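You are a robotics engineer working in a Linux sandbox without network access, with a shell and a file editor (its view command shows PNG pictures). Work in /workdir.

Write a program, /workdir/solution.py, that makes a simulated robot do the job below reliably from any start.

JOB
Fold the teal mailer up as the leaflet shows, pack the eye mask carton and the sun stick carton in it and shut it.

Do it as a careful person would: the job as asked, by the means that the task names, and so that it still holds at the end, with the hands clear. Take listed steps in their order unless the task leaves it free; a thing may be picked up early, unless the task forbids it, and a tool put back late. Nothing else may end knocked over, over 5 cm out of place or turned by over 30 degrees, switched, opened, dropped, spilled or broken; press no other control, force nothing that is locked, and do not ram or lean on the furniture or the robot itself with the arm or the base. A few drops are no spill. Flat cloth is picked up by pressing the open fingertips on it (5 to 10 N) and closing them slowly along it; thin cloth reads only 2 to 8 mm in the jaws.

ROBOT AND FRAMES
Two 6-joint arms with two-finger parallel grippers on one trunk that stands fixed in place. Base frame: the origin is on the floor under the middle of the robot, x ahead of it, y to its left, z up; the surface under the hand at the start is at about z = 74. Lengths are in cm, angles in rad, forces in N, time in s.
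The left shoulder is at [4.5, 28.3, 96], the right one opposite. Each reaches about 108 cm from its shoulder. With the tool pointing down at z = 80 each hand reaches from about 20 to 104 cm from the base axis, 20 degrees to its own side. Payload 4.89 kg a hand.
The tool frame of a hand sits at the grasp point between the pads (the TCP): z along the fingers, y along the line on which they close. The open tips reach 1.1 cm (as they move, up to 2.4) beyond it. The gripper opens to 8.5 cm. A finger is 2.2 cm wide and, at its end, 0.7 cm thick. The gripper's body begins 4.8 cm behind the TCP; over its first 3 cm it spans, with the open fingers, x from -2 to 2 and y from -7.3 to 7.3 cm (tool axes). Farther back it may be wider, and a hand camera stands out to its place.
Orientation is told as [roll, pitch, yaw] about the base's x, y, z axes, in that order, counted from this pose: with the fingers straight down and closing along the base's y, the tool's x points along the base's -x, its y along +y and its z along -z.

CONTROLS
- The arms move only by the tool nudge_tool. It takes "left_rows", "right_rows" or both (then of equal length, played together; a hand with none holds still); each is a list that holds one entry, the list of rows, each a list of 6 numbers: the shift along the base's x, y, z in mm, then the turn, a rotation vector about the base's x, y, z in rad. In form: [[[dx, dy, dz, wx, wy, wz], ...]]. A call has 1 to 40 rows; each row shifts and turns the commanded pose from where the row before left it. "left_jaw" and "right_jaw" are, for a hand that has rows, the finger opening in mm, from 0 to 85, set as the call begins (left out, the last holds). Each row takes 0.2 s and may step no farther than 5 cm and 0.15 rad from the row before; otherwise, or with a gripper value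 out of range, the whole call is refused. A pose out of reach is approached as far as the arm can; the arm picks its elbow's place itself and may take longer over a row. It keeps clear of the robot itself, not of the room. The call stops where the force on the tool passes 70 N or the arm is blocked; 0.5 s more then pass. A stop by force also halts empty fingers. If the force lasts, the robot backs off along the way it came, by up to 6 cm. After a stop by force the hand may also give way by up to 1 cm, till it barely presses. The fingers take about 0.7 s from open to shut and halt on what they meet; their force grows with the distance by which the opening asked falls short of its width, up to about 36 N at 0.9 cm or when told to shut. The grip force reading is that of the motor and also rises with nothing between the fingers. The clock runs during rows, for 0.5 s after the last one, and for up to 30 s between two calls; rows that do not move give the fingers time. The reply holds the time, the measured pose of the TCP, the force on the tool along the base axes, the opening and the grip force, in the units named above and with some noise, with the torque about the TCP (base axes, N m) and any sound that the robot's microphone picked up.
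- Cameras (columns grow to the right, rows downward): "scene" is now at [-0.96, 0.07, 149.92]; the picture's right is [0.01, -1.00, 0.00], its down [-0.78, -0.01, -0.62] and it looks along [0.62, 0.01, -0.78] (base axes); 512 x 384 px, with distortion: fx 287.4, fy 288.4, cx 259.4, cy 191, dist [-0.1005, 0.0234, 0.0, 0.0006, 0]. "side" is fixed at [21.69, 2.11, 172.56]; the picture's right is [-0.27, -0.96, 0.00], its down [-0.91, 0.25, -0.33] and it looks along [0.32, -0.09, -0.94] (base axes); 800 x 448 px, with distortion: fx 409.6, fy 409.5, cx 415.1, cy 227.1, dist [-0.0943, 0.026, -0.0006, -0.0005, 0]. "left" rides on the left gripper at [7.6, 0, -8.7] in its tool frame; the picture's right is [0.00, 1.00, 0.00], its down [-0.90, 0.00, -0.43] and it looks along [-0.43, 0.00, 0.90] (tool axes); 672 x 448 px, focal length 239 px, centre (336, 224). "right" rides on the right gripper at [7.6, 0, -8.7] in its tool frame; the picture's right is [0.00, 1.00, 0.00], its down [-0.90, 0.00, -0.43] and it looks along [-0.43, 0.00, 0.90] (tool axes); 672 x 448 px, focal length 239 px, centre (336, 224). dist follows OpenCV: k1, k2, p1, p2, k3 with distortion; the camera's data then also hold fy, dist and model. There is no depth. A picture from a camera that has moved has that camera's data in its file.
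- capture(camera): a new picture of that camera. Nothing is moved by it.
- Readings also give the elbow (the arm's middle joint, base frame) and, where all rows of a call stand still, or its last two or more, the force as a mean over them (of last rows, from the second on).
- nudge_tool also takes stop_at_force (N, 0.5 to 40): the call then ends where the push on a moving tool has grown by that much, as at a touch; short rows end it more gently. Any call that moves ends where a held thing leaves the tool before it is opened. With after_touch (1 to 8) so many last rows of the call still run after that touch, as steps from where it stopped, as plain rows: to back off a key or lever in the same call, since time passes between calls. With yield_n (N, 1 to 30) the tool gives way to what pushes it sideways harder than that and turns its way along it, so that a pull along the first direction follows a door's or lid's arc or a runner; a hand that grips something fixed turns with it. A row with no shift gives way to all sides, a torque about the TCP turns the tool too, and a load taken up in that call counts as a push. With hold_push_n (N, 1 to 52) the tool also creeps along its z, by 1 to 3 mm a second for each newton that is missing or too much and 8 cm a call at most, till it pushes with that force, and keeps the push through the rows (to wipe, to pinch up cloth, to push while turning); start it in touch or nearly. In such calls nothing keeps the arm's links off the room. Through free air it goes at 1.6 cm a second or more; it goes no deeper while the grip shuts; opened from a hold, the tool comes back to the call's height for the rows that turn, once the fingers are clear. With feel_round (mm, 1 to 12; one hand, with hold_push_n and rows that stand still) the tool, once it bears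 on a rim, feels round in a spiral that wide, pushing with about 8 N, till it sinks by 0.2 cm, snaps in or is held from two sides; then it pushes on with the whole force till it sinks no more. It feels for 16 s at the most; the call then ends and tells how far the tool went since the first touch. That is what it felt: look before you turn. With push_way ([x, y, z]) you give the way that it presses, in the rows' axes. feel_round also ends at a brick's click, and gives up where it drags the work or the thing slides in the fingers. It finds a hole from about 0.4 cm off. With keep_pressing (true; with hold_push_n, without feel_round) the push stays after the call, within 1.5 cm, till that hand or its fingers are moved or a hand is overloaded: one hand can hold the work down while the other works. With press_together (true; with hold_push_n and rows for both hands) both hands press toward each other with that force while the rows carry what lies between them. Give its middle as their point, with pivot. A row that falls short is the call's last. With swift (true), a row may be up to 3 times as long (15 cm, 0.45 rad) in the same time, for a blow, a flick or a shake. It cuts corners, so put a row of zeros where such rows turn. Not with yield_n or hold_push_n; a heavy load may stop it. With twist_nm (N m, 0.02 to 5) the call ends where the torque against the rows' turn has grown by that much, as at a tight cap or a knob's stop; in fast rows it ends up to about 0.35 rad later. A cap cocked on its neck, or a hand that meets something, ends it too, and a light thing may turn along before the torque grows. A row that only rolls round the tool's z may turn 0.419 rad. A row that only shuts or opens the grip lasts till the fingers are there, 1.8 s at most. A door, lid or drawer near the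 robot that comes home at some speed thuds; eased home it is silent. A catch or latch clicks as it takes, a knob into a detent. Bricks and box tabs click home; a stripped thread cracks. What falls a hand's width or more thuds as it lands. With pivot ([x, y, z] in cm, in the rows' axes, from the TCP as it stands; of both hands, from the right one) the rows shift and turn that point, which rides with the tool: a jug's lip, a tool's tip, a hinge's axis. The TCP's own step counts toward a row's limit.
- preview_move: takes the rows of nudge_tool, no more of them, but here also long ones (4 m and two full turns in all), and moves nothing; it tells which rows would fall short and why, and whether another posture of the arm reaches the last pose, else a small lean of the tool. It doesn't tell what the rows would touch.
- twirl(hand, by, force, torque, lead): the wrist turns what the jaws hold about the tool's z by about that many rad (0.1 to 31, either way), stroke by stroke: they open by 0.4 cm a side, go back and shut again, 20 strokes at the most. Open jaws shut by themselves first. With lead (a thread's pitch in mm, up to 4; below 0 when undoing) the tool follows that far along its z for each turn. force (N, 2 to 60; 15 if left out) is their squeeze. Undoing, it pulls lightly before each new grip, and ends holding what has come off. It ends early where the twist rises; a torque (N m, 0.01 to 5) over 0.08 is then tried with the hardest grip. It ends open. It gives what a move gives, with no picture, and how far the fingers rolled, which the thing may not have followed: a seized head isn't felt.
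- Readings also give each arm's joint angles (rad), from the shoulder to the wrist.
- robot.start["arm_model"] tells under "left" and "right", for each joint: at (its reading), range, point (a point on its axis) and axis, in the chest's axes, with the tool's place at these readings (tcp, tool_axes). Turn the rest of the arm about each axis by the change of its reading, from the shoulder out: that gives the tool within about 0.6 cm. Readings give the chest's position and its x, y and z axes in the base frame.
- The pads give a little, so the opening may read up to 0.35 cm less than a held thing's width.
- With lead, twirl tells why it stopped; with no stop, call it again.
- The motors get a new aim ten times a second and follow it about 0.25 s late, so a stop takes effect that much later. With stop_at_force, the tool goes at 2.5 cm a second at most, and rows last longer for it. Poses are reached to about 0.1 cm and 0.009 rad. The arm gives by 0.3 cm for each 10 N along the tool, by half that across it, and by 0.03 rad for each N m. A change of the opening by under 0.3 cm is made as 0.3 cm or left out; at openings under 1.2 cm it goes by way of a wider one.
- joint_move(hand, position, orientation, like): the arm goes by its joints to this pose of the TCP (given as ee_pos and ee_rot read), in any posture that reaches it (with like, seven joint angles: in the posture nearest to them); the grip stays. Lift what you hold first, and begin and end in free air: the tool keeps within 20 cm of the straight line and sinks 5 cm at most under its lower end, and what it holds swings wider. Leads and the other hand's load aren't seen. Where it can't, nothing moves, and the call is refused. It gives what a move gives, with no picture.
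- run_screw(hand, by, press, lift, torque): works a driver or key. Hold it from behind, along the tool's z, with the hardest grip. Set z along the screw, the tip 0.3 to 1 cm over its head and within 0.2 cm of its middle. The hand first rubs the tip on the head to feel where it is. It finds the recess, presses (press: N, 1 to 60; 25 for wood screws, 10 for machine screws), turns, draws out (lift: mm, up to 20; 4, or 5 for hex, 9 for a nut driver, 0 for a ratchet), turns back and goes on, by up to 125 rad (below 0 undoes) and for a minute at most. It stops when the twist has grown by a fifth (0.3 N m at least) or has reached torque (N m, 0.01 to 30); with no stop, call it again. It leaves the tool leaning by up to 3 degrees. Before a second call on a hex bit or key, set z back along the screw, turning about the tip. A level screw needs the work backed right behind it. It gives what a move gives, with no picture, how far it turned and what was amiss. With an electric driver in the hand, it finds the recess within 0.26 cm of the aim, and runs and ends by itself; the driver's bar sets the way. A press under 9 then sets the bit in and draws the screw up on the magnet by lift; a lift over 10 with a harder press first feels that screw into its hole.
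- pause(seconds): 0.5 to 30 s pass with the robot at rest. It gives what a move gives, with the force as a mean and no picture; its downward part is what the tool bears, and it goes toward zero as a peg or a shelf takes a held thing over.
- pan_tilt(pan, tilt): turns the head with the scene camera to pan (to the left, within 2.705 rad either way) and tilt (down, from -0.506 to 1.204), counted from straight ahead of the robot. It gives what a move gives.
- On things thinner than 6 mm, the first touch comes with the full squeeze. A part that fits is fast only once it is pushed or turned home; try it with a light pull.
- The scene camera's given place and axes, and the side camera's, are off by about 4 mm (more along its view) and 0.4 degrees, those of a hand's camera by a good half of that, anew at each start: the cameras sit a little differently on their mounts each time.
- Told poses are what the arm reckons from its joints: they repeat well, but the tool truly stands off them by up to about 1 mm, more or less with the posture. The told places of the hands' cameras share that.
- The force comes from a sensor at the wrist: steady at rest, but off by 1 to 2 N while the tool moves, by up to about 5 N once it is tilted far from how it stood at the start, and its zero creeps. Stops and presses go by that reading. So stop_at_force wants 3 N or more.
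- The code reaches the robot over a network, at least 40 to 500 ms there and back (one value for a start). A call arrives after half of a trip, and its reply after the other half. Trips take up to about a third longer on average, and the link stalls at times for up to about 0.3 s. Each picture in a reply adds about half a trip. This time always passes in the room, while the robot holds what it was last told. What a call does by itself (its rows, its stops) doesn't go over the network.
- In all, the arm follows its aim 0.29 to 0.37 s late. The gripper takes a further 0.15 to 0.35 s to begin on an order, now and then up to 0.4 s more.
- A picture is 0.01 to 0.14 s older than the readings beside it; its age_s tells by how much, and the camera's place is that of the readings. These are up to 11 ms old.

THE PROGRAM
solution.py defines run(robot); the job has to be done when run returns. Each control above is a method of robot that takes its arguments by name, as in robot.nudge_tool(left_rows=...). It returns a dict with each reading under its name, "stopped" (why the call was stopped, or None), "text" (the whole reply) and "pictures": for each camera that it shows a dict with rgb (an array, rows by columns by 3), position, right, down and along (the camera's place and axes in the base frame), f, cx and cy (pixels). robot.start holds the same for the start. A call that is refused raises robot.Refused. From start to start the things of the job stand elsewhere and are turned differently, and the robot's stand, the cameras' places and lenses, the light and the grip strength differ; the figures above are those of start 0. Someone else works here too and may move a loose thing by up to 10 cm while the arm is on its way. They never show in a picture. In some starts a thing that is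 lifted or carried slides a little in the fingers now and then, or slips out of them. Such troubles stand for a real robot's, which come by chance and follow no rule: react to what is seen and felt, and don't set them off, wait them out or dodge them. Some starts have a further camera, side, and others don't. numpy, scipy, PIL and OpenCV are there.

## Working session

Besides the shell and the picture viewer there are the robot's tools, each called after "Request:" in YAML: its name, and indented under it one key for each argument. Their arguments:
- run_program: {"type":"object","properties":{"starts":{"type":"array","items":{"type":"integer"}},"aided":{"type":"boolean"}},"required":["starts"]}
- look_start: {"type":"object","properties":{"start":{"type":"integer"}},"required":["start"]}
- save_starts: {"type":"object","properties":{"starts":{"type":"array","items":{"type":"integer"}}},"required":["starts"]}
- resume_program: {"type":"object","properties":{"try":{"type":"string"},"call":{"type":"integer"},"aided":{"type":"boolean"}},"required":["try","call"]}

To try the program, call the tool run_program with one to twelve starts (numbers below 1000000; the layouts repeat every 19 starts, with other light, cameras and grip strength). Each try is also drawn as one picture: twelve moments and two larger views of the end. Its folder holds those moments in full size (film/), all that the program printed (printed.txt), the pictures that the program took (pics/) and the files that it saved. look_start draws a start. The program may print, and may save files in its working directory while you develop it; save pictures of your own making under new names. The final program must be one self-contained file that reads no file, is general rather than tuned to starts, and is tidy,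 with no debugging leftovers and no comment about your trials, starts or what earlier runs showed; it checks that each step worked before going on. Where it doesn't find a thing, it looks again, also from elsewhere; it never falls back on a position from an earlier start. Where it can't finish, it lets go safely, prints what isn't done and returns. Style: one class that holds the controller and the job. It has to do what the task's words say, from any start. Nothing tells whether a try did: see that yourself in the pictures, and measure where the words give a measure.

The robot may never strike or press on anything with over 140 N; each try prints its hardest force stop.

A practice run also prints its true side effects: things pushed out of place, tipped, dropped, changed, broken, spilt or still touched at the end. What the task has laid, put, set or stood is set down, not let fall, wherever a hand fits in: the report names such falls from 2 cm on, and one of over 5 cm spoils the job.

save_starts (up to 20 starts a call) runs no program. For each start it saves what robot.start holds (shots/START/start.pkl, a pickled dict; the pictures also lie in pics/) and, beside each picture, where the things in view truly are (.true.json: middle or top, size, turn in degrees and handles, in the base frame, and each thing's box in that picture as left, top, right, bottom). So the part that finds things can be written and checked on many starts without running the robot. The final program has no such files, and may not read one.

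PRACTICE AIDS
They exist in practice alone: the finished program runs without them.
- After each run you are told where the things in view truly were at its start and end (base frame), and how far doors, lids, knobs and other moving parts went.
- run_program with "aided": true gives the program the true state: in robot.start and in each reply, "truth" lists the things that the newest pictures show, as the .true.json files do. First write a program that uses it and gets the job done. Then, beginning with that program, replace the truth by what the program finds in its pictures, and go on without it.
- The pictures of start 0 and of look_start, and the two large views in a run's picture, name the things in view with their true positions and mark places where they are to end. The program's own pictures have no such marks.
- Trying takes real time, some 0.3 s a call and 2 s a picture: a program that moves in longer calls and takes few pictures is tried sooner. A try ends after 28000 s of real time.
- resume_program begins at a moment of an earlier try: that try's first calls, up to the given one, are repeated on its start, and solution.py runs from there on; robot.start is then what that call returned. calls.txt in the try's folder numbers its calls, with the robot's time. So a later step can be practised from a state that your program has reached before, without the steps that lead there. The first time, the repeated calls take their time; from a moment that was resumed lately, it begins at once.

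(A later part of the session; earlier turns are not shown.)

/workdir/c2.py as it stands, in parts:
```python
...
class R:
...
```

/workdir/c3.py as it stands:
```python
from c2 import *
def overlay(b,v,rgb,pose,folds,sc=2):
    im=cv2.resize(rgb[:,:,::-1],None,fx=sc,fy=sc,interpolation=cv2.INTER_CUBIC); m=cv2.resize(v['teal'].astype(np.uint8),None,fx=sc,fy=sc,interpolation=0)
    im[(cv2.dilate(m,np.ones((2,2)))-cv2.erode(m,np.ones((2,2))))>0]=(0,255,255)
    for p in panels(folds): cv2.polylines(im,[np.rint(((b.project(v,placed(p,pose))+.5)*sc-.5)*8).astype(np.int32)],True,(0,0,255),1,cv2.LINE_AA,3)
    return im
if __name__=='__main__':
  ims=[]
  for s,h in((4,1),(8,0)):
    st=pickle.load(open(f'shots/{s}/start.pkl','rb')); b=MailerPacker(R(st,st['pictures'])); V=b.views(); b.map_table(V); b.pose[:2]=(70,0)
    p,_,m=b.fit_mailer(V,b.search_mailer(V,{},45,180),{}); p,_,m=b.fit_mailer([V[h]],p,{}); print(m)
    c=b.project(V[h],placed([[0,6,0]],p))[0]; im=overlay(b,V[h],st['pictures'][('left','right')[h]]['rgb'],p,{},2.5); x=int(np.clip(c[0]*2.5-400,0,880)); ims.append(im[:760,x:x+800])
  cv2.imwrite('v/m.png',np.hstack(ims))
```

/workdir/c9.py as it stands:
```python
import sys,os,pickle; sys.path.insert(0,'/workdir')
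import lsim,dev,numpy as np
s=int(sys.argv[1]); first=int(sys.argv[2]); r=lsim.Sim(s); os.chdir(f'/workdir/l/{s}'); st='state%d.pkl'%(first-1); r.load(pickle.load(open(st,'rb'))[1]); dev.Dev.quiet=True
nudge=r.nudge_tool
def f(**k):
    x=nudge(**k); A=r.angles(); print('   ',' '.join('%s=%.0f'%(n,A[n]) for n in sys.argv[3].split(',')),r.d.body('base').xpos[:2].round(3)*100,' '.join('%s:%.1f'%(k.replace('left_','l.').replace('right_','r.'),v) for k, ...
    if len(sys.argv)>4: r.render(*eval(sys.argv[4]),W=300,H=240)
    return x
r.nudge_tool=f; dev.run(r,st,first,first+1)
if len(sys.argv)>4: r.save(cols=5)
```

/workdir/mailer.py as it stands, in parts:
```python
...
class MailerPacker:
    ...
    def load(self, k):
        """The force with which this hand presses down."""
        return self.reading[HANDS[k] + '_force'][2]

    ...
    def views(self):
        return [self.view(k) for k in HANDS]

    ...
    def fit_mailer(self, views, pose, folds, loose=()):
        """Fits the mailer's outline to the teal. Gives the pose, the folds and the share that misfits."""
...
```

```bash
cd /workdir && cat lsim.py
```

```text
"""Rough local model of the mailer and two floating grippers, with a mock of the robot's calls."""
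import mujoco, pickle, math, time, json, glob
import numpy as np, cv2
from scipy.spatial.transform import Rotation as Rot
from kin import Arm
R0=np.diag([-1.,1,-1])
class Refused(Exception): pass
def f(v): return ' '.join('%.5f'%(x/100) for x in np.ravel(v))
class Sim:
    Refused=Refused
    def __init__(s,start=14,pose=None,mu=.36,creep=1.,cartons=None,wedge=True):
        st=pickle.load(open(f'/workdir/shots/{start}/start.pkl','rb')); T={}
        for fn in glob.glob(f'/workdir/shots/{start}/pics/*.true.json'):
            for t in json.load(open(fn))['things']: T[t['name']]=t
        s.edge={0:38,1:48,2:43,3:38,4:48,5:53,6:48,7:48,8:43,9:58,10:43,11:38,12:53,13:38,14:43,15:53,16:53,17:53,18:48}[start]
        s.ball=np.array([s.edge+34.5,{0:37,1:42,2:37,3:32,4:42,5:42,6:37,7:37,8:37,9:37,10:42,11:27,12:37,13:27,14:42,15:27,16:27,17:32,18:37}[start],79.6])
        pose=pose or (*T['teal mailer']['centre'][:2],T['teal mailer']['yaw'])
        s.meshes=[]; s.crease={}; s.creep=creep
        CARD=f'priority="2" friction="{mu} .001 .0001" contype="1" conaffinity="7" rgba=".31 .6 .585 1" density="170"'
        def mesh(pts,attr,name=''):
            n='m%d'%len(s.meshes); s.meshes.append(f'<mesh name="{n}" vertex="{f(pts)}"/>')
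            return f'<geom type="mesh" mesh="{n}" {attr} '+(f'name="{name}"' if name else '')+'/>'
        def slab(poly,attr=CARD): return mesh([(x,y,z) for x,y in poly for z in (-.15,.15)],attr)
        def rect(x0,x1,y0,y1,attr=CARD): return f'<geom type="box" pos="{f([(x0+x1)/2,(y0+y1)/2,0])}" size="{f([abs(x1-x0)/2,abs(y1-y0)/2,.15])}" {attr}/>'
        def panel(name,piv,ax,w,geo,kids=''):
            s.crease[name]=w
            return f'<body name="{name}"><joint name="{name}" pos="{f([*piv,0])}" axis="{ax[0]} {ax[1]} 0" range="-100 {139 if name in ("F","B") else 175}" armature="2e-5" damping="{w*2e-4}" frictionloss="{w*7e-4}" solreflimit=".004 1" solimplimit=".95 .99 .001" solimpfriction=".999 .999 .001" solreffriction=".004 1"/>{geo}{kids}</body>'
        def ear(n,sx,sy): return panel(n,(8.98*sx,0),(0,-sx),5.3,slab([(x*sx,y*sy) for x,y in [(9,5.3),(13.2,5.3),(13.5,5.6),(13.5,9),(11,10.55),(9,10.65)]]))
        def wing(n,sx): return panel(n,(8.2*sx,0),(0,-sx),8.5,slab([(x*sx,y) for x,y in [(8.22,11.15),(10,11.65),(12,13.5),(13.2,15.2),(13.2,17.5),(11.5,18.8),(8.22,19.7)]]))
        def side(n,sx):
            inner=panel(n+'i',(15.9*sx,0),(0,-sx),9.3,slab([(15.9*sx,4.6),(15.9*sx,-4.6),(21.62*sx,4.35),(21.62*sx,-4.35)])+rect(21.6*sx,21.87*sx,-.8,.8,CARD))
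            return panel(n+'o',(9.32*sx,0),(0,-sx),10,rect(9.32*sx,15.23*sx,-5.05,5.05),panel(n+'t',(15.23*sx,0),(0,-sx),9.3,rect(15.23*sx,15.9*sx,-4.65,4.65),inner))
        base=rect(-8.42,8.42,-4.9,4.9)+''.join(rect(8.42*k,9.3*k,1.1*j,4.9*j) for k in(1,-1) for j in(1,-1))+''.join(rect(8.95*k,9.3*k,-1.1,1.1) for k in (1,-1))
        front=panel('F',(0,-4.9),(-1,0),18,rect(-9,-1.1,-4.9,-10.82)+rect(1.1,9,-4.9,-10.82)+rect(-1.1,1.1,-4.9,-9.8),ear('RFe',1,-1)+ear('LFe',-1,-1))
        tuck=panel('tuck',(0,20.27),(1,0),15.6,slab([(x*k,y) for k in(1,-1) for x,y in [(7.8,20.27),(7.8,23.5),(7.2,24.9),(5.8,25.52)]]))
        lid=panel('lid',(0,10.82),(1,0),16.4,rect(-8.2,8.2,10.82,20.27),tuck+wing('Rw',1)+wing('Lw',-1))
        back=panel('B',(0,4.9),(1,0),18,rect(-9,9,4.9,10.82),lid+ear('RBe',1,1)+ear('LBe',-1,1))
        box=f'<body name="base" pos="{f([pose[0],pose[1],74.15])}" euler="0 0 {pose[2]}"><freejoint/>{base}{front}{back}{side("R",1)}{side("L",-1)}</body>'
        hands=''; eq=''; act=''
        for h,ct,ca in (('left',2,5),('right',4,3)):
            G=f'friction=".9 .005 .0001" contype="{ct}" conaffinity="{ca}" rgba=".15 .15 .16 1" density="300"'
            def bx(c,sz,n,e='0 0 0'): return f'<geom name="{h}_{n}" type="box" pos="{f(c)}" size="{f(sz)}" euler="{e}" {G}/>'
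            g=bx((0,0,-6.5),(2,2.2,1.7),'palm')+mesh([(x*i,y*j,z) for x,y,z in[(2,3,-6),(2,4.2,-8.4),(3.7,2,-8.6),(2,3.7,-11),(3.7,2,-11)] for i in(1,-1) for j in(1,-1)],G,h+'_body')
            g+=f'<geom name="{h}_neck" type="cylinder" pos="{f([0,0,-15])}" size=".039 .05" {G}/>'+bx((8.1,0,-9.7),(1.4,1.6,1.6),'cam','0 -25.5 0')+bx((5,0,-11.3),(2,1,.4),'arm','0 -25.5 0')+bx((-4.2,0,-9.6),(1.2,1.6,2.1),'box')
            for k,n in ((1,'a'),(-1,'b')):
                def uv(u,v): return (k*(4.25+u-5.02),1.1-v+3.36)
                pts=lambda L,w:[(x,*uv(u,v)) for u,v in L for x in(w,-w)]
                backp=pts([(.65,.5),(1.3,.8),(1.3,3.9),(.65,3.9)],1.0); knuck=pts([(.1,3.9),(1.5,3.9),(3,4.6),(3.1,5.4),(.3,5.1)],1.35)
                fol=mesh(backp+knuck,G,f'{h}_{n}knuck') if wedge else mesh(backp,G,f'{h}_{n}back')+mesh(knuck,G,f'{h}_{n}knuck')
                y,z=uv(.34,1.875); fol+=bx((0,y,z),(1.1,.34,1.875),n+'pad').replace('.15 .15 .16','.2 .2 .2')
                y,z=uv(2.57,5.1)
                fol+=f'<body pos="{f([0,y,z])}"><joint name="{h}{n}3" axis="{k} 0 0" armature=".001"/>{bx((0,-k*.3,-2.5),(.9,.6,2.9),n+"coupler",f"{-k*7.4} 0 0")}</body>'
                g+=f'<body pos="{f([0,k*1.32,-7.76])}" gravcomp="1"><joint name="{h}{n}1" axis="{k} 0 0" armature=".004" damping=".6"/>{bx((0,k*1.85,2.2),(1.9,.6,2.9),n+"link",f"{-k*40} 0 0")}<body pos="{f([0,k*3.7,4.4])}"><joint name="{h}{n}2" axis="{k} 0 0" armature=".001"/>{fol}</body></body>'
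                eq+=f'<joint joint1="{h}{n}2" joint2="{h}{n}1" polycoef="0 -1 0 0 0"/><joint joint1="{h}{n}3" joint2="{h}{n}1" polycoef="0 1.0 0 0 0"/>'
            eq+=f'<joint joint1="{h}b1" joint2="{h}a1"/>'
            act+=f'<position name="{h}" joint="{h}a1" kp="50" forcerange="-3.8 3.8"/>'
            hands+=f'<body name="{h}" gravcomp="1"><freejoint name="{h}"/><inertial pos="0 0 0" mass="3" diaginertia=".03 .03 .03"/><body gravcomp="1">{g}</body></body>'
        cs=''
        for i,(n,sz,col) in enumerate((('eye mask carton',(5.75,2.6,.9),'.65 .8 .64'),('sun stick carton',(4.75,1.5,.9),'.81 .6 .33'))):
            p=cartons[i] if cartons else (*T[n]['centre'][:2],T[n]['yaw'])
            cs+=f'<body name="{n}" pos="{f([p[0],p[1],74.9])}" euler="0 0 {p[2]}"><freejoint/><geom type="box" size="{f(sz)}" mass=".04" priority="1" friction=".6" condim="4" contype="1" conaffinity="7" rgba="{col} 1"/></body>'
        xml=f'''<mujoco><option timestep=".001" integrator="implicitfast" cone="elliptic" impratio="10"/>
<default><geom solref=".004 1" solimp=".98 .998 .0005"/><equality solref=".003 1" solimp=".99 .999 .001"/></default><asset>{"".join(s.meshes)}</asset><worldbody>
<geom name="table" type="box" pos="{f([s.edge+35,s.ball[1]-38.6,73])}" size=".35 .6 .01" conaffinity="7" rgba=".75 .6 .45 1"/>
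<geom name="ball" type="ellipsoid" pos="{f(s.ball)}" size=".052 .088 .052" conaffinity="7" rgba=".9 .1 .4 1"/>
<geom name="stand" type="box" pos="{f([s.ball[0],s.ball[1],74.4])}" size=".08 .115 .005" conaffinity="7" rgba=".1 .1 .4 1"/>
<geom name="leaflet" type="box" pos="{f([s.edge+55,0,87.3])}" euler="0 30 0" size=".003 .22 .155" conaffinity="7" rgba="1 1 1 1"/>
{box}{hands}{cs}</worldbody><equality>{eq}</equality><actuator>{act}</actuator></mujoco>'''
        s.m=m=mujoco.MjModel.from_xml_string(xml); s.d=d=mujoco.MjData(m)
        s.names=list(s.crease); s.jid=np.array([m.joint(n).id for n in s.names]); s.qa=m.jnt_qposadr[s.jid]; s.w=np.array([s.crease[n] for n in s.names])
        s.rest=np.zeros(len(s.w)); s.peak=np.zeros(len(s.w))
        s.arm={h:Arm(st['arm_model'][h]) for h in('left','right')}; s.q={h:s.arm[h].q0.copy() for h in s.arm}
        s.cmd={}; s.jaw={}; s.force={}; s.aim={}
        for h in s.arm:
            s.cmd[h]=(np.array(st[h+'_ee_pos']),R0.copy()); s.jaw[h]=85; s.aim[h]=0.; a=m.joint(h).qposadr[0]
            d.qpos[a:a+3]=s.cmd[h][0]/100; d.qpos[a+3:a+7]=(0,0,1,0); s.force[h]=np.zeros(3); k=m.joint(h).dofadr[0]
            m.dof_damping[k:k+3]=120; m.dof_damping[k+3:k+6]=2.5
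        s.camerr={h:np.random.default_rng(start*2+(h=='left')).normal(size=3)*.2 for h in s.arm}; s.latched={}; s.heard=''; s.st=st; s.touch={}; s.warn={}; s.film=[]; mujoco.mj_forward(m,d); s.start=s.reply(); s.start['arm_model']=st['arm_model']; s.start['pictures']={}
    def state(s): return pickle.dumps((s.d.qpos.copy(),s.d.qvel.copy(),s.d.time,s.rest,s.peak,s.q,s.cmd,s.jaw,s.aim,s.latched))
    def load(s,b):
        qp,qv,s.d.time,s.rest,s.peak,s.q,s.cmd,s.jaw,s.aim,*L=pickle.loads(b); s.latched=L[0] if L else {}; s.d.qpos[:]=qp; s.d.qvel[:]=qv; mujoco.mj_forward(s.m,s.d); s.tick(); s.start=s.reply(); s.start['arm_model']=s.st['arm_model']; s.start['pictures']={}
    def pose(s,h): b=s.d.body(h); return b.xpos*100,b.xmat.reshape(3,3).copy()
    def tick(s):
        m,d=s.m,s.d; th=np.degrees(d.qpos[s.qa]); s.peak=np.maximum(s.peak,abs(th))
        el=np.maximum(13,s.peak-.52*(s.peak-9)-np.clip(s.peak-100,0,40)*.08)
        s.rest=np.clip(s.rest,th-el,th+el)
        s.rest+=np.sign(th)*np.maximum(0,.60*abs(th)-np.sign(th)*s.rest)*(abs(th)>25)*.01/4*s.creep
        Mx=s.w*np.interp(s.peak,[0,13,90,140],[.011,.011,.008,.008])
        m.jnt_stiffness[s.jid]=Mx/np.radians(el); m.qpos_spring[s.qa]=np.radians(s.rest)
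        for h in s.arm:
            t=math.atan2(3.7,4.4)-math.asin((s.jaw[h]/20-.55-(.3 if s.jaw[h]==0 else 0))/5.75); s.aim[h]+=np.clip(t-s.aim[h],-.012,.012); d.actuator(h).ctrl=s.aim[h]
        for i in range(5):
            for h in s.arm:
                p,R=s.pose(h); F=(s.cmd[h][0]-p)*np.array([18,18,26]); W=cv2.Rodrigues(s.cmd[h][1]@R.T)[0][:,0]*33
                d.body(h).xfrc_applied=np.r_[F,W]; s.force[h]=-F
            mujoco.mj_step(m,d,2)
        for side in 'RL':
            A=[th[s.names.index(side+c)] for c in 'oti']
            if not s.latched.get(side) and abs(A[0]-90)<4 and abs(A[1]-90)<9 and abs(A[1]+A[2]-180)<2:
                s.latched[side]=A; s.heard='heard: click'
        for side,A in s.latched.items():
            for c,a in zip('oti',A): m.jnt_range[m.joint(side+c).id]=np.radians([a-.3,a+.3])
        if round(d.time*100)%5==0:
            F=np.zeros(6)
            for i in range(d.ncon):
                c=d.contact[i]; n=[m.geom(g).name or m.body(m.geom_bodyid[g]).name for g in (c.geom1,c.geom2)]
                if any(k.startswith(('left_','right_')) for k in n) or 'stand' in n or 'leaflet' in n:
                    mujoco.mj_contactForce(m,d,i,F); k='~'.join(sorted(n))
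                    if F[0]>.02: s.touch[k]=max(s.touch.get(k,0),F[0])
    def links(s,h):
        p,R,P,A=s.arm[h].fk(s.q[h]); z=R[:,2]; a=A[1]*np.sign(A[1]@(P[1]-P[0]))
        el=P[2]+a*((P[1]-P[2])@a)
        return [(P[1],el,6),(el,P[2],6.3),(P[2],P[3],4.5),(P[3]-a*4,P[4],4.2),(P[4]-(p-z*24.2-P[4])*.5,p-z*24.2,4.2),(p-z*28,p-z*10,4.2)]
    def check(s):
        L={h:s.links(h) for h in s.arm}; t=np.linspace(0,1,9)[:,None]
        S={h:(np.vstack([a+(b-a)*t for a,b,r in L[h]]),np.repeat([r for a,b,r in L[h]],9)) for h in L}
        def put(k,v,lim):
            if v<lim: s.warn[k]=min(s.warn.get(k,99),v)
        put('arms',(np.linalg.norm(S['left'][0][:,None]-S['right'][0],axis=2)-S['left'][1][:,None]-S['right'][1]).min(),3)
        for h,(P,r) in S.items():
            q=P-s.ball; q[:,1]=np.maximum(0,abs(q[:,1])-3.6); put(h+' ball',(np.linalg.norm(q,axis=1)-r-5.2).min(),3)
            put(h+' table',(P[:,2]-74-r).min(),1.5)
            put(h+' bar',(np.hypot(np.maximum(0,P[18:,0]-18),np.maximum(0,P[18:,2]-81))-r[18:]).min(),3)
            put(h+' leaflet',((s.edge+47+(np.minimum(P[:,2],101)-74)*.58-P[:,0])*.87+np.maximum(0,P[:,2]-101)-r).min(),3)
            a=s.arm[h]; put(h+' joint%d'%np.argmin(np.minimum(s.q[h]-a.rng[:,0],a.rng[:,1]-s.q[h])),np.minimum(s.q[h]-a.rng[:,0],a.rng[:,1]-s.q[h]).min(),.12)
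            put(h+' wrist',abs(math.sin(s.q[h][4])),.25)
    def nudge_tool(s,left_rows=None,right_rows=None,left_jaw=None,right_jaw=None,stop_at_force=None,**kw):
        rows={h:np.array(r[0],float) for h,r in(('left',left_rows),('right',right_rows)) if r}
        for h,j in(('left',left_jaw),('right',right_jaw)):
            if j is not None:
                if h not in rows or not 0<=j<=85: raise Refused('jaw')
                s.jaw[h]=j
        n={len(r) for r in rows.values()}; assert len(n)==1 and max(n)<=40
        for r in rows.values(): assert np.linalg.norm(r[:,:3],axis=1).max()<=50.01 and np.linalg.norm(r[:,3:],axis=1).max()<=.1501
        stop=None; f0=dict(s.force)
        for i in range(n.pop()):
            k=20 if not stop_at_force else max(20,int(max(np.linalg.norm(r[i,:3]) for r in rows.values())*4))
            for j in range(k):
                for h,r in rows.items(): s.cmd[h]=(s.cmd[h][0]+r[i,:3]/10/k,cv2.Rodrigues(r[i,3:]/k)[0]@s.cmd[h][1])
                s.tick()
                for h,r in rows.items():
                    F=s.force[h]+r[i,:3]/10/k*120
                    if np.linalg.norm(F)>70 or stop_at_force and np.linalg.norm(F-f0[h])>stop_at_force: stop='force'
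                if stop: break
            for h in rows:
                s.q[h],ok=s.arm[h].ik(*s.cmd[h],s.q[h])
                if not ok: s.warn[h+' reach']=0
            s.check()
            if stop:
                for h in s.arm: s.cmd[h]=s.pose(h)
                break
        for j in range(50): s.tick()
        return s.reply(stop)
    def pause(s,seconds):
        for j in range(int(seconds*100)): s.tick()
        return s.reply()
    def pan_tilt(s,**k): return s.reply()
    def capture(s,camera):
        p,R=s.pose(camera); eye=p+R@(7.6,0,-8.7); A=np.array([[0,1,0],[-.902,0,-.431],[-.431,0,.902]])@R.T; W,H=672,448
        u,v=np.meshgrid((np.arange(W)-336)/239,(np.arange(H)-224)/239); D=np.c_[u.ravel(),v.ravel(),np.ones(W*H)]@A; D/=np.linalg.norm(D,axis=1)[:,None]
        gid=np.zeros(W*H,np.int32); dist=np.zeros(W*H); N=np.zeros(W*H*3); g=s.m.geom(camera+'_cam').id,s.m.geom(camera+'_arm').id
        for i in g: s.m.geom_group[i]=3
        mujoco.mj_multiRay(s.m,s.d,eye/100,D.ravel(),np.array([1,1,1,0,0,0],np.uint8),1,-1,gid,dist,N,W*H,3.)
        for i in g: s.m.geom_group[i]=0
        sh=.6+.4*np.abs(N.reshape(-1,3)@(.2,.3,.93)); im=(np.where(gid[:,None]>=0,s.m.geom_rgba[gid,:3]*sh[:,None],.45).reshape(H,W,3)*255).astype(np.uint8)
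        return dict(truth=s.truth(),pictures={camera:dict(rgb=im,position=eye+R@s.camerr[camera],right=A[0],down=A[1],along=A[2],f=239,cx=336,cy=224)},text='',stopped=None)
    def angles(s): return dict(zip(s.names,np.degrees(s.d.qpos[s.qa])))
    def truth(s):
        from lib1 import SHORT
        out=[]; A=s.angles()
        for n,b in(('teal mailer','base'),('eye mask carton',)*2,('sun stick carton',)*2):
            R=s.d.body(b).xmat.reshape(3,3); out.append(dict(name=n,centre=list((s.d.body(b).xpos*100).round(2)),yaw=round(math.degrees(math.atan2(R[1,0],R[0,0])),1),tilt=round(math.degrees(math.acos(min(1,R[2,2]))))))
        return out+[dict(name=k,now=A[v]) for k,v in SHORT.items()]
    def reply(s,stop=None):
        r=dict(clock=s.d.time,stopped=stop,text=s.heard,truth=s.truth(),pictures={}); s.heard=''
        for h in s.arm:
            p,R=s.pose(h); r[h+'_ee_pos']=list(p); r[h+'_ee_rot']=list(Rot.from_matrix(R@R0.T).as_euler('xyz')); r[h+'_force']=list(s.force[h])
            r[h+'_width']=round(max(0,2*(5.75*math.sin(math.atan2(3.7,4.4)-s.d.joint(h+'a1').qpos[0])+.55)),2); r[h+'_grip_force']=abs(s.d.actuator(h).force[0])*9.5
            q=s.q[h]; r[h+'_joint angles']=[q[0],q[1],0,*q[2:]]
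        return r
    def report(s,tag=''):
        b=s.truth()[0]
        odd={k:v for k,v in s.touch.items() if any(w in k for w in('table','ball','stand','leaflet','cam','box','body','palm','neck','carton')) and not('pad~table' in k) and not ('carton' in k and 'pad' in k) or k.count('left_')+k.count('right_')==2}
        print('##',tag,' '.join('%s=%.0f'%kv for kv in s.angles().items() if abs(kv[1])>1.5 and kv[0] in('F','B','lid','tuck')),'|',' '.join('%s:%.1f'%(k.replace('left_','l.').replace('right_','r.'),v) for k,v in odd.items()),'|',' '.join('!%s %.2f'%kv for kv in s.warn.items()))
        s.touch={}; s.warn={}
    def render(s,az=-120,el=25,at=(0,0,6),span=34,W=400,H=300,tag=''):
        b=s.d.body('base'); yaw=math.atan2(b.xmat[3],b.xmat[0]); A=Rot.from_euler('z',yaw).as_matrix()
        c=np.array([b.xpos[0],b.xpos[1],.74])+A@np.array(at)/100; a,e=math.radians(az),math.radians(el)
        v=A@np.array([math.cos(a)*math.cos(e),math.sin(a)*math.cos(e),math.sin(e)]); rt=np.cross([0,0,1],v); rt/=np.linalg.norm(rt); up=np.cross(v,rt)
        xs=(np.arange(W)-W/2)*span/100/W; ys=(H/2-np.arange(H))*span/100/W
        D=(xs[None,:,None]*rt+ys[:,None,None]*up-v*.42).reshape(-1,3); D/=np.linalg.norm(D,axis=1)[:,None]
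        gid=np.zeros(W*H,np.int32); dist=np.zeros(W*H); N=np.zeros(W*H*3)
        mujoco.mj_multiRay(s.m,s.d,c+v*.42,D.ravel(),None,1,-1,gid,dist,N,W*H,3.)
        N=N.reshape(-1,3); L=v*.6+np.array([0,0,.6])+rt*.4; sh=.45+.55*np.abs(N@L)/np.linalg.norm(L)
        im=np.where(gid[:,None]>=0,s.m.geom_rgba[gid,:3]*sh[:,None],.85).reshape(H,W,3); g=np.where(gid>=0,s.m.geom_bodyid[gid],-1).reshape(H,W)
        im[1:][g[1:]!=g[:-1]]*=.45; im[:,1:][g[:,1:]!=g[:,:-1]]*=.45
        im=(im*255).astype(np.uint8)[:,:,::-1].copy(); cv2.putText(im,str(tag),(4,14),0,.45,(0,0,200),1); s.film.append(im); return im
    def save(s,fn='/workdir/v/l.png',cols=4):
        F=s.film+[np.zeros_like(s.film[0])]*(-len(s.film)%cols); cv2.imwrite(fn,np.vstack([np.hstack(F[i:i+cols]) for i in range(0,len(F),cols)])); s.film=[]
```

```bash
cd /workdir && python c9.py 8 5 F,B,LFe,LBe,RFe,RBe,Ro,Rt,Ri,Lo 2>&1 | tail -50; cat l/8/trace.txt | cut -c1-200| head -40; grep -n "t[0-9]* L\(7[5-9][0-9]\|8[0-2][0-9]\)" runs/034_start19/trace.txt | sed -n 1,3p
```

```text
    F=86 B=86 LFe=91 LBe=88 RFe=90 RBe=89 Ro=0 Rt=-0 Ri=0 Lo=0 [44.5 -0.1] 
    F=86 B=86 LFe=91 LBe=88 RFe=90 RBe=89 Ro=0 Rt=-0 Ri=0 Lo=0 [44.5 -0.1] 
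    F=86 B=86 LFe=90 LBe=90 RFe=90 RBe=89 Ro=0 Rt=-0 Ri=-0 Lo=0 [44.5 -0. ] LFe~l.apad:9.5 LFe~l.bpad:10.0 LBe~l.apad:11.9 LBe~l.bpad:13.9
    F=86 B=86 LFe=90 LBe=90 RFe=90 RBe=89 Ro=0 Rt=-0 Ri=-0 Lo=0 [44.5 -0. ] LFe~l.apad:5.3 LFe~l.bpad:5.4 LBe~l.apad:4.9 LBe~l.bpad:7.6
    F=89 B=90 LFe=90 LBe=90 RFe=90 RBe=89 Ro=0 Rt=-0 Ri=-0 Lo=0 [44.5 -0. ] LFe~l.apad:4.6 LFe~l.bpad:5.3 LBe~l.apad:7.3 LBe~l.bpad:7.2
    F=92 B=94 LFe=90 LBe=90 RFe=90 RBe=89 Ro=0 Rt=-0 Ri=-0 Lo=0 [44.5 -0. ] LFe~l.apad:4.2 LFe~l.bpad:7.8 LBe~l.apad:7.3 LBe~l.bpad:8.0 l.box~lid:0.4 Lw~l.box:0.3
    F=92 B=93 LFe=90 LBe=90 RFe=90 RBe=89 Ro=0 Rt=-0 Ri=-0 Lo=0 [44.5 -0. ] LFe~l.apad:4.1 LFe~l.bpad:5.7 l.box~lid:0.3 Lw~l.box:0.2 LBe~l.apad:5.6 LBe~l.bpad:5.5
[8 t202] locate 1 mis 0.00 (44.5 0.0 73.99 -91.7) err 0.03 0.07 -0.1 B=91/93 F=91/92
    F=93 B=93 LFe=90 LBe=90 RFe=89 RBe=89 Ro=0 Rt=-0 Ri=-0 Lo=0 [44.5 -0. ] LFe~l.apad:4.1 LFe~l.bpad:5.7 l.box~lid:0.7 Lw~l.box:0.3 LBe~l.apad:5.7 LBe~l.bpad:5.5
    F=93 B=93 LFe=90 LBe=90 RFe=89 RBe=89 Ro=56 Rt=6 Ri=5 Lo=0 [44.5 -0. ] LFe~l.apad:6.8 LFe~l.bpad:7.1 l.box~lid:0.6 Lw~l.box:0.3 LBe~l.apad:9.4 LBe~l.bpad:7.0 Ri~r.apad:0.6 Ri~r.bpad:0.6 Ri~r.aknuck:0.6 Ri~r.bknuck:0.9
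    F=93 B=93 LFe=90 LBe=90 RFe=89 RBe=89 Ro=63 Rt=6 Ri=6 Lo=0 [44.5 -0. ] LFe~l.apad:7.2 LFe~l.bpad:5.7 l.box~lid:0.7 Lw~l.box:0.4 LBe~l.apad:11.3 LBe~l.bpad:6.6 Ri~r.apad:1.0 Ri~r.bpad:0.5 Ri~r.aknuck:2.2
    F=93 B=82 LFe=90 LBe=90 RFe=89 RBe=89 Ro=83 Rt=5 Ri=4 Lo=0 [44.6  0. ] LFe~l.apad:37.8 LFe~l.bpad:27.4 l.box~lid:0.5 Lw~l.box:0.6 LBe~l.apad:20.0 LBe~l.bpad:17.2 Ri~r.aknuck:11.1
    F=93 B=82 LFe=90 LBe=90 RFe=90 RBe=92 Ro=90 Rt=67 Ri=25 Lo=0 [44.6  0. ] LFe~l.apad:6.6 LFe~l.bpad:6.5 LBe~l.apad:11.1 LBe~l.bpad:11.1 Ri~r.aknuck:1.1 Ri~r.apad:14.4
    F=93 B=82 LFe=90 LBe=90 RFe=90 RBe=91 Ro=89 Rt=70 Ri=22 Lo=0 [44.6  0. ] LFe~l.apad:9.3 LFe~l.bpad:10.6 LBe~l.apad:12.2 LBe~l.bpad:14.2 Ri~r.apad:71.1
   call 14 STOP force
[14 t217] == 5 roll the side walls in Fmax 18 15
##  F=93 B=82 |  | 
Stopped: force. Not done: roll the side walls in
    F=93 B=82 LFe=90 LBe=89 RFe=90 RBe=91 Ro=89 Rt=70 Ri=22 Lo=0 [44.6  0. ] LFe~l.apad:4.4 LFe~l.bpad:4.4 LBe~l.apad:5.7 LBe~l.bpad:5.0 Ri~r.apad:2.9
    F=92 B=82 LFe=90 LBe=89 RFe=90 RBe=91 Ro=89 Rt=71 Ri=22 Lo=0 [44.6  0. ] Ri~r.apad:2.7
    F=87 B=82 LFe=90 LBe=89 RFe=90 RBe=91 Ro=89 Rt=70 Ri=20 Lo=0 [44.6  0. ] Ri~r.apad:2.5
    F=87 B=82 LFe=90 LBe=89 RFe=90 RBe=90 Ro=53 Rt=42 Ri=11 Lo=0 [44.8  2.5] Ri~r.apad:1.5
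1 t196 L786 l(-9.0 -0.5 7.1)F(-0 -0 -0)w3.2 | box 0.1 -0.0 -0 t0 
2 t197 L787 l(-9.0 0.1 1.6)F(-0 -0 -0)w3.2 | box 0.1 -0.0 -0 t0 
3 t198 L790 l(-9.0 0.1 1.6)F(-0 0 -0)w0.3 | box -0.0 -0.0 0 t0 
4 t199 L791 l(-9.0 0.1 1.7)F(0 0 -1)w0.3 | box -0.0 -0.0 0 t0 
5 t200 L807 l(-9.0 0.0 1.3)F(-0 -1 14)w0.3 | box -0.0 -0.0 -0 t0 F=89 B=90 LFe=90
6 t201 L807 l(-9.0 0.0 0.9)F(-0 -2 18)w0.3 | box -0.0 -0.0 -0 t0 F=92 B=94 lid=-3
7 t202 L808 l(-9.0 0.0 0.8)F(-0 -1 11)w0.3 | box -0.0 -0.0 -0 t0 
9 t206 L836 l(-8.9 0.0 0.8)F(-0 -1 9)w0.3 r(24.3 -3.5 -1.8)F(0 -0 -0)w0.0 | box 0.1 -0.0 0 t0 
10 t209 L837 l(-8.9 0.0 0.7)F(-1 -1 8)w0.3 r(15.5 -3.5 8.2)F(1 0 -1)w0.0 | box 0.1 -0.0 0 t0 Ro=56 Rt=6 Ri=5
11 t212 L838 l(-8.9 0.0 0.7)F(-1 -1 7)w0.3 r(14.1 -0.3 9.4)F(2 -0 -0)w0.0 | box 0.1 0.0 0 t0 Ro=63
12 t214 L839 l(-9.0 0.0 0.6)F(-1 -1 5)w0.3 r(12.3 -0.2 9.0)F(1 -0 -0)w4.0 | box 0.0 0.1 0 t0 B=82 lid=0 LBe=90 Ro=83 Rw=7
13 t216 L840 l(-9.0 0.1 0.6)F(-1 -0 4)w0.3 r(8.3 -0.2 5.8)F(3 0 14)w4.1 | box 0.0 0.1 0 t0 Ro=90 Rt=67 Ri=25 RBe=92
14 t217 L842 r(8.4 -0.3 6.2)F(-0 0 3)w4.0 | box 0.0 0.1 0 t0 Rt=70 Ri=22 RBe=91 STOP
15 t219 L1010 l(-9.0 0.0 0.6)F(-0 0 -0)w1.3 | box 0.0 0.1 0 t0 
16 t221 L1012 l(-9.0 -0.8 29.6)F(-0 0 -0)w1.3 | box 0.0 0.1 0 t0 
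17 t222 L1010 r(8.4 -0.3 6.2)F(0 0 2)w5.0 | box 0.0 0.1 0 t0 F=87 Ri=20
18 t224 L1012 r(8.8 -0.8 29.5)F(-0 0 -0)w5.0 | box -2.4 0.2 -4 t0 Ro=53 Rt=42 Ri=11grep: runs/034_start19/trace.txt: No such file or directory
```

```bash
cd /workdir && for s in 19 28 34 36 24; do echo == $s; grep "== 4\|== 5" runs/034_start$s/log.txt; n=$(grep "== 4" runs/034_start$s/log.txt | sed 's/\[\([0-9]*\) .*/\1/'); awk -v n=$n '$1>n && $1<n+26' runs/034_start$s/trace.txt | cut -c1-190; done
```

```text
== 19
[103 t219] == 4 fold the right ears in Fmax 31 2
[146 t300] == 5 roll the side walls in Fmax 17 8
== 28
[82 t199] == 4 fold the right ears in Fmax 27 4
[125 t289] == 5 roll the side walls in Fmax 25 29
== 34
[82 t200] == 4 fold the right ears in Fmax 25 2
[129 t296] == 5 roll the side walls in Fmax 12 12
== 36
[103 t222] == 4 fold the right ears in Fmax 26 4
[150 t315] == 5 roll the side walls in Fmax 20 14
== 24
[92 t210] == 4 fold the right ears in Fmax 27 3
[139 t303] == 5 roll the side walls in Fmax 17 12awk: fatal: cannot open file `runs/034_start19/trace.txt' for reading: No such file or directory
awk: fatal: cannot open file `runs/034_start28/trace.txt' for reading: No such file or directory
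awk: fatal: cannot open file `runs/034_start34/trace.txt' for reading: No such file or directory
awk: fatal: cannot open file `runs/034_start36/trace.txt' for reading: No such file or directory
awk: fatal: cannot open file `runs/034_start24/trace.txt' for reading: No such file or directory
```

```bash
cd /workdir && grep -h "locate 1.* F=" runs/03[1-7]*/log.txt | sed 's/.*err//' | awk '{print}' | head -90
```

```text
 0.11 0.18 0.0 B=82/81 F=81/81
 -0.00 0.22 0.1 B=74/74 F=76/75 LFe=87/83 LBe=91/85
 0.06 0.22 -0.1 B=76/75 F=75/72 LFe=88/83 LBe=93/85 RFe=91/87 RBe=87/84
 -0.01 -0.04 0.1 B=82/80 F=83/81
 0.03 -0.09 0.2 B=74/73 F=77/74 LFe=114/85 LBe=93/85
 -0.02 -0.02 0.1 B=76/75 F=77/74 LFe=107/85 LBe=95/85 RFe=114/85 RBe=97/84
 0.14 -0.04 -0.1 B=91/89 F=91/89
 -0.01 -0.16 -0.3 B=81/80 F=84/81
 -0.04 -0.09 0.5 B=75/74 F=77/74 LFe=102/86 LBe=92/85
 0.00 -0.15 0.3 B=74/74 F=76/74 LFe=92/86 LBe=93/85 RFe=112/85 RBe=94/83
 0.13 -0.12 0.4 B=90/89 F=91/89
 0.02 -0.06 0.3 B=82/80 F=83/81
 -0.06 -0.12 0.4 B=75/74 F=76/73 LFe=77/87 LBe=93/85
 0.01 -0.14 0.3 B=74/73 F=77/74 LFe=73/87 LBe=93/85 RFe=109/86 RBe=93/84
 0.18 -0.28 -0.5 B=91/89 F=91/90
 -0.02 -0.04 0.0 B=82/81 F=84/81
 0.05 -0.00 0.0 B=75/74 F=77/74 LFe=122/87 LBe=96/85
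 0.00 -0.05 0.5 B=75/74 F=77/73 LFe=114/87 LBe=100/84 RFe=108/85 RBe=94/85
 0.01 0.03 -0.2 B=82/80 F=83/80
 0.06 0.08 -0.3 B=74/73 F=75/73 LFe=107/86 LBe=96/84
 -0.03 0.07 -0.3 B=75/74 F=76/73 LFe=109/86 LBe=96/84 RFe=82/85 RBe=99/84
 0.20 0.08 -0.2 B=91/89 F=91/89
 0.02 -0.03 0.1 B=82/80 F=83/81
 0.05 -0.04 0.2 B=75/74 F=77/74 LFe=96/85 LBe=93/85
 0.01 0.06 0.1 B=75/74 F=77/74 LFe=98/85 LBe=94/85 RFe=112/85 RBe=96/84
 0.21 -0.02 0.1 B=91/89 F=91/89
 0.11 -0.27 0.3 B=98/82 F=82/79
 -0.04 -0.06 0.5 B=110/75 F=25/21 LFe=-1/0 LBe=-22/-1
 0.03 -0.16 0.1 B=110/62 F=22/21 LFe=-1/1 LBe=85/16
 0.07 -0.04 0.4 B=82/80 F=83/81
 0.11 0.00 0.3 B=75/74 F=78/74 LFe=96/85 LBe=91/85
 0.05 -0.05 0.2 B=74/73 F=78/75 LFe=85/85 LBe=89/85 RFe=136/84 RBe=101/85
 0.23 -0.01 0.1 B=91/89 F=91/90
```

```bash
cd /workdir && cat c11.py; cat c7.py | head -30; ls runs/034_start34/
```

```text
from c3 import *
import glob
ST=pickle.load(open('/workdir/shots/3/start.pkl','rb'))
for fn in sorted(glob.glob(sys.argv[1])):
    d=pickle.load(open(fn,'rb')); A=d['truth'][1]
    if A.get('front',0)<60 or A.get('left outer wall',0)>20: continue
    b=MailerPacker(R(ST,dict(d['pics']))); b.camera_error=d['err']; V=b.views(); b.pose=d['pose']; E=[f'{h} {e} ear' for h in('left','right') for e in('front','back')]
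    b.folds={**d['folds'],**{e:85 for e in E}}
    def sc(c):
        seen=np.concatenate([v['teal'][b.silhouette(v,b.pose,{**b.folds,c:0})&(distance_to(b.silhouette(v,b.pose,b.folds))>3)] for v in V]); return '%d/%d'%(seen.sum(),len(seen))
    print(fn[5:],' '.join('%.0f:%s%s'%(A[e],sc(e),'*' if b.lies_flat(V,e) else '') for e in E))
from c3 import *
import sys,glob
def show(fn,sc=1):
    d=pickle.load(open(fn,'rb')); b=MailerPacker(R(pickle.load(open('/workdir/shots/3/start.pkl','rb')),dict(d['pics']))); b.camera_error=d['err']; V=b.views()
    return np.hstack([overlay(b,v,dict(d['pics'])[h]['rgb'],d['pose'],d['folds'],sc) for v,h in zip(V,('left','right'))])
if __name__=='__main__': cv2.imwrite('/workdir/v/m.png',np.vstack([show(f) for f in sys.argv[1:]]))
calls.txt
film
film.png
log.txt
look01.pkl
look02.pkl
look03.pkl
look04.pkl
look05.pkl
look06.pkl
look07.pkl
look08.pkl
look09.pkl
look10.pkl
look11.pkl
look12.pkl
look13.pkl
pics
printed.txt
solution.py
state0.pkl
state1.pkl
state2.pkl
state3.pkl
state4.pkl
state5.pkl
state6.pkl
state7.pkl
state8.pkl
state9.pkl
```

```bash
cd /workdir && cat > c12.py <<'E'
from c3 import *
import glob
ST=pickle.load(open('/workdir/shots/3/start.pkl','rb'))
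for fn in sorted(glob.glob(sys.argv[1])):
    d=pickle.load(open(fn,'rb')); A=d['truth'][1]
    if A.get('right back ear',0)<60 or A.get('right lid wing',0)>20 or A.get('right wing',0)>20: continue
    b=MailerPacker(R(ST,dict(d['pics']))); b.camera_error=d['err']; V=b.views(); b.pose=d['pose']
    f={**d['folds'],'front':88,'back':88}; o=''
    for vs in (V,V[1:],V[:1]):
        p,g,m=b.fit_mailer(vs,d['pose'],f,['front','back']); o+=' | %.1f %.1f m%.2f'%(g['front']-A['front'],g['back']-A['back'],m)
    print(fn[5:],'%.1f %.1f lid %.1f'%(A['front'],A['back'],A['lid']),o)
E
python c12.py 'runs/034*/look*.pkl'
```

```text
034_start19/look10.pkl 72.4 75.4 lid 1.0  | 2.5 0.3 m0.00 | 1.8 -0.1 m0.00 | 1.7 0.7 m0.04
034_start22/look08.pkl 73.9 74.8 lid 1.0  | 3.0 1.0 m0.00 | 3.1 1.5 m0.00 | 2.6 1.2 m0.00
034_start22/look09.pkl 89.2 89.1 lid 0.8  | 2.0 1.6 m0.00 | 1.5 2.0 m0.00 | 2.8 1.3 m0.00
034_start24/look08.pkl 73.6 73.7 lid 1.0  | 2.7 0.8 m0.01 | 2.1 0.8 m0.00 | 2.8 1.5 m0.02
034_start24/look09.pkl 89.2 89.1 lid 0.9  | 2.1 1.3 m0.00 | 2.4 1.1 m0.00 | 2.6 1.5 m0.00
034_start27/look12.pkl 73.9 73.4 lid 1.0  | 2.7 0.6 m0.01 | 1.6 1.0 m0.00 | 2.7 0.9 m0.02
034_start27/look13.pkl 89.8 89.3 lid 0.9  | 0.5 1.6 m0.00 | 0.6 1.7 m0.00 | 1.5 1.5 m0.00
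034_start28/look08.pkl 73.4 74.3 lid 1.1  | 3.4 0.8 m0.01 | 3.8 1.6 m0.00 | 2.4 1.0 m0.01
034_start31/look10.pkl 73.4 73.7 lid 1.0  | 3.0 0.8 m0.00 | 2.7 1.0 m0.00 | 2.5 1.0 m0.01
034_start31/look11.pkl 89.2 89.2 lid 0.9  | 1.8 1.4 m0.00 | 1.9 1.4 m0.00 | 2.2 1.4 m0.00
034_start34/look08.pkl 74.2 73.8 lid 1.0  | 3.0 0.8 m0.00 | 2.8 0.7 m0.00 | 2.8 1.3 m0.01
034_start34/look09.pkl 89.3 89.2 lid 0.9  | 1.5 1.7 m0.00 | 1.2 1.7 m0.00 | 2.4 1.6 m0.00
034_start36/look09.pkl 74.9 73.3 lid 0.9  | 3.4 1.2 m0.00 | 2.5 0.8 m0.00 | 3.7 2.1 m0.00
034_start36/look10.pkl 89.5 89.2 lid 0.8  | 2.0 1.4 m0.00 | 2.1 1.3 m0.00 | 1.9 2.3 m0.00
```

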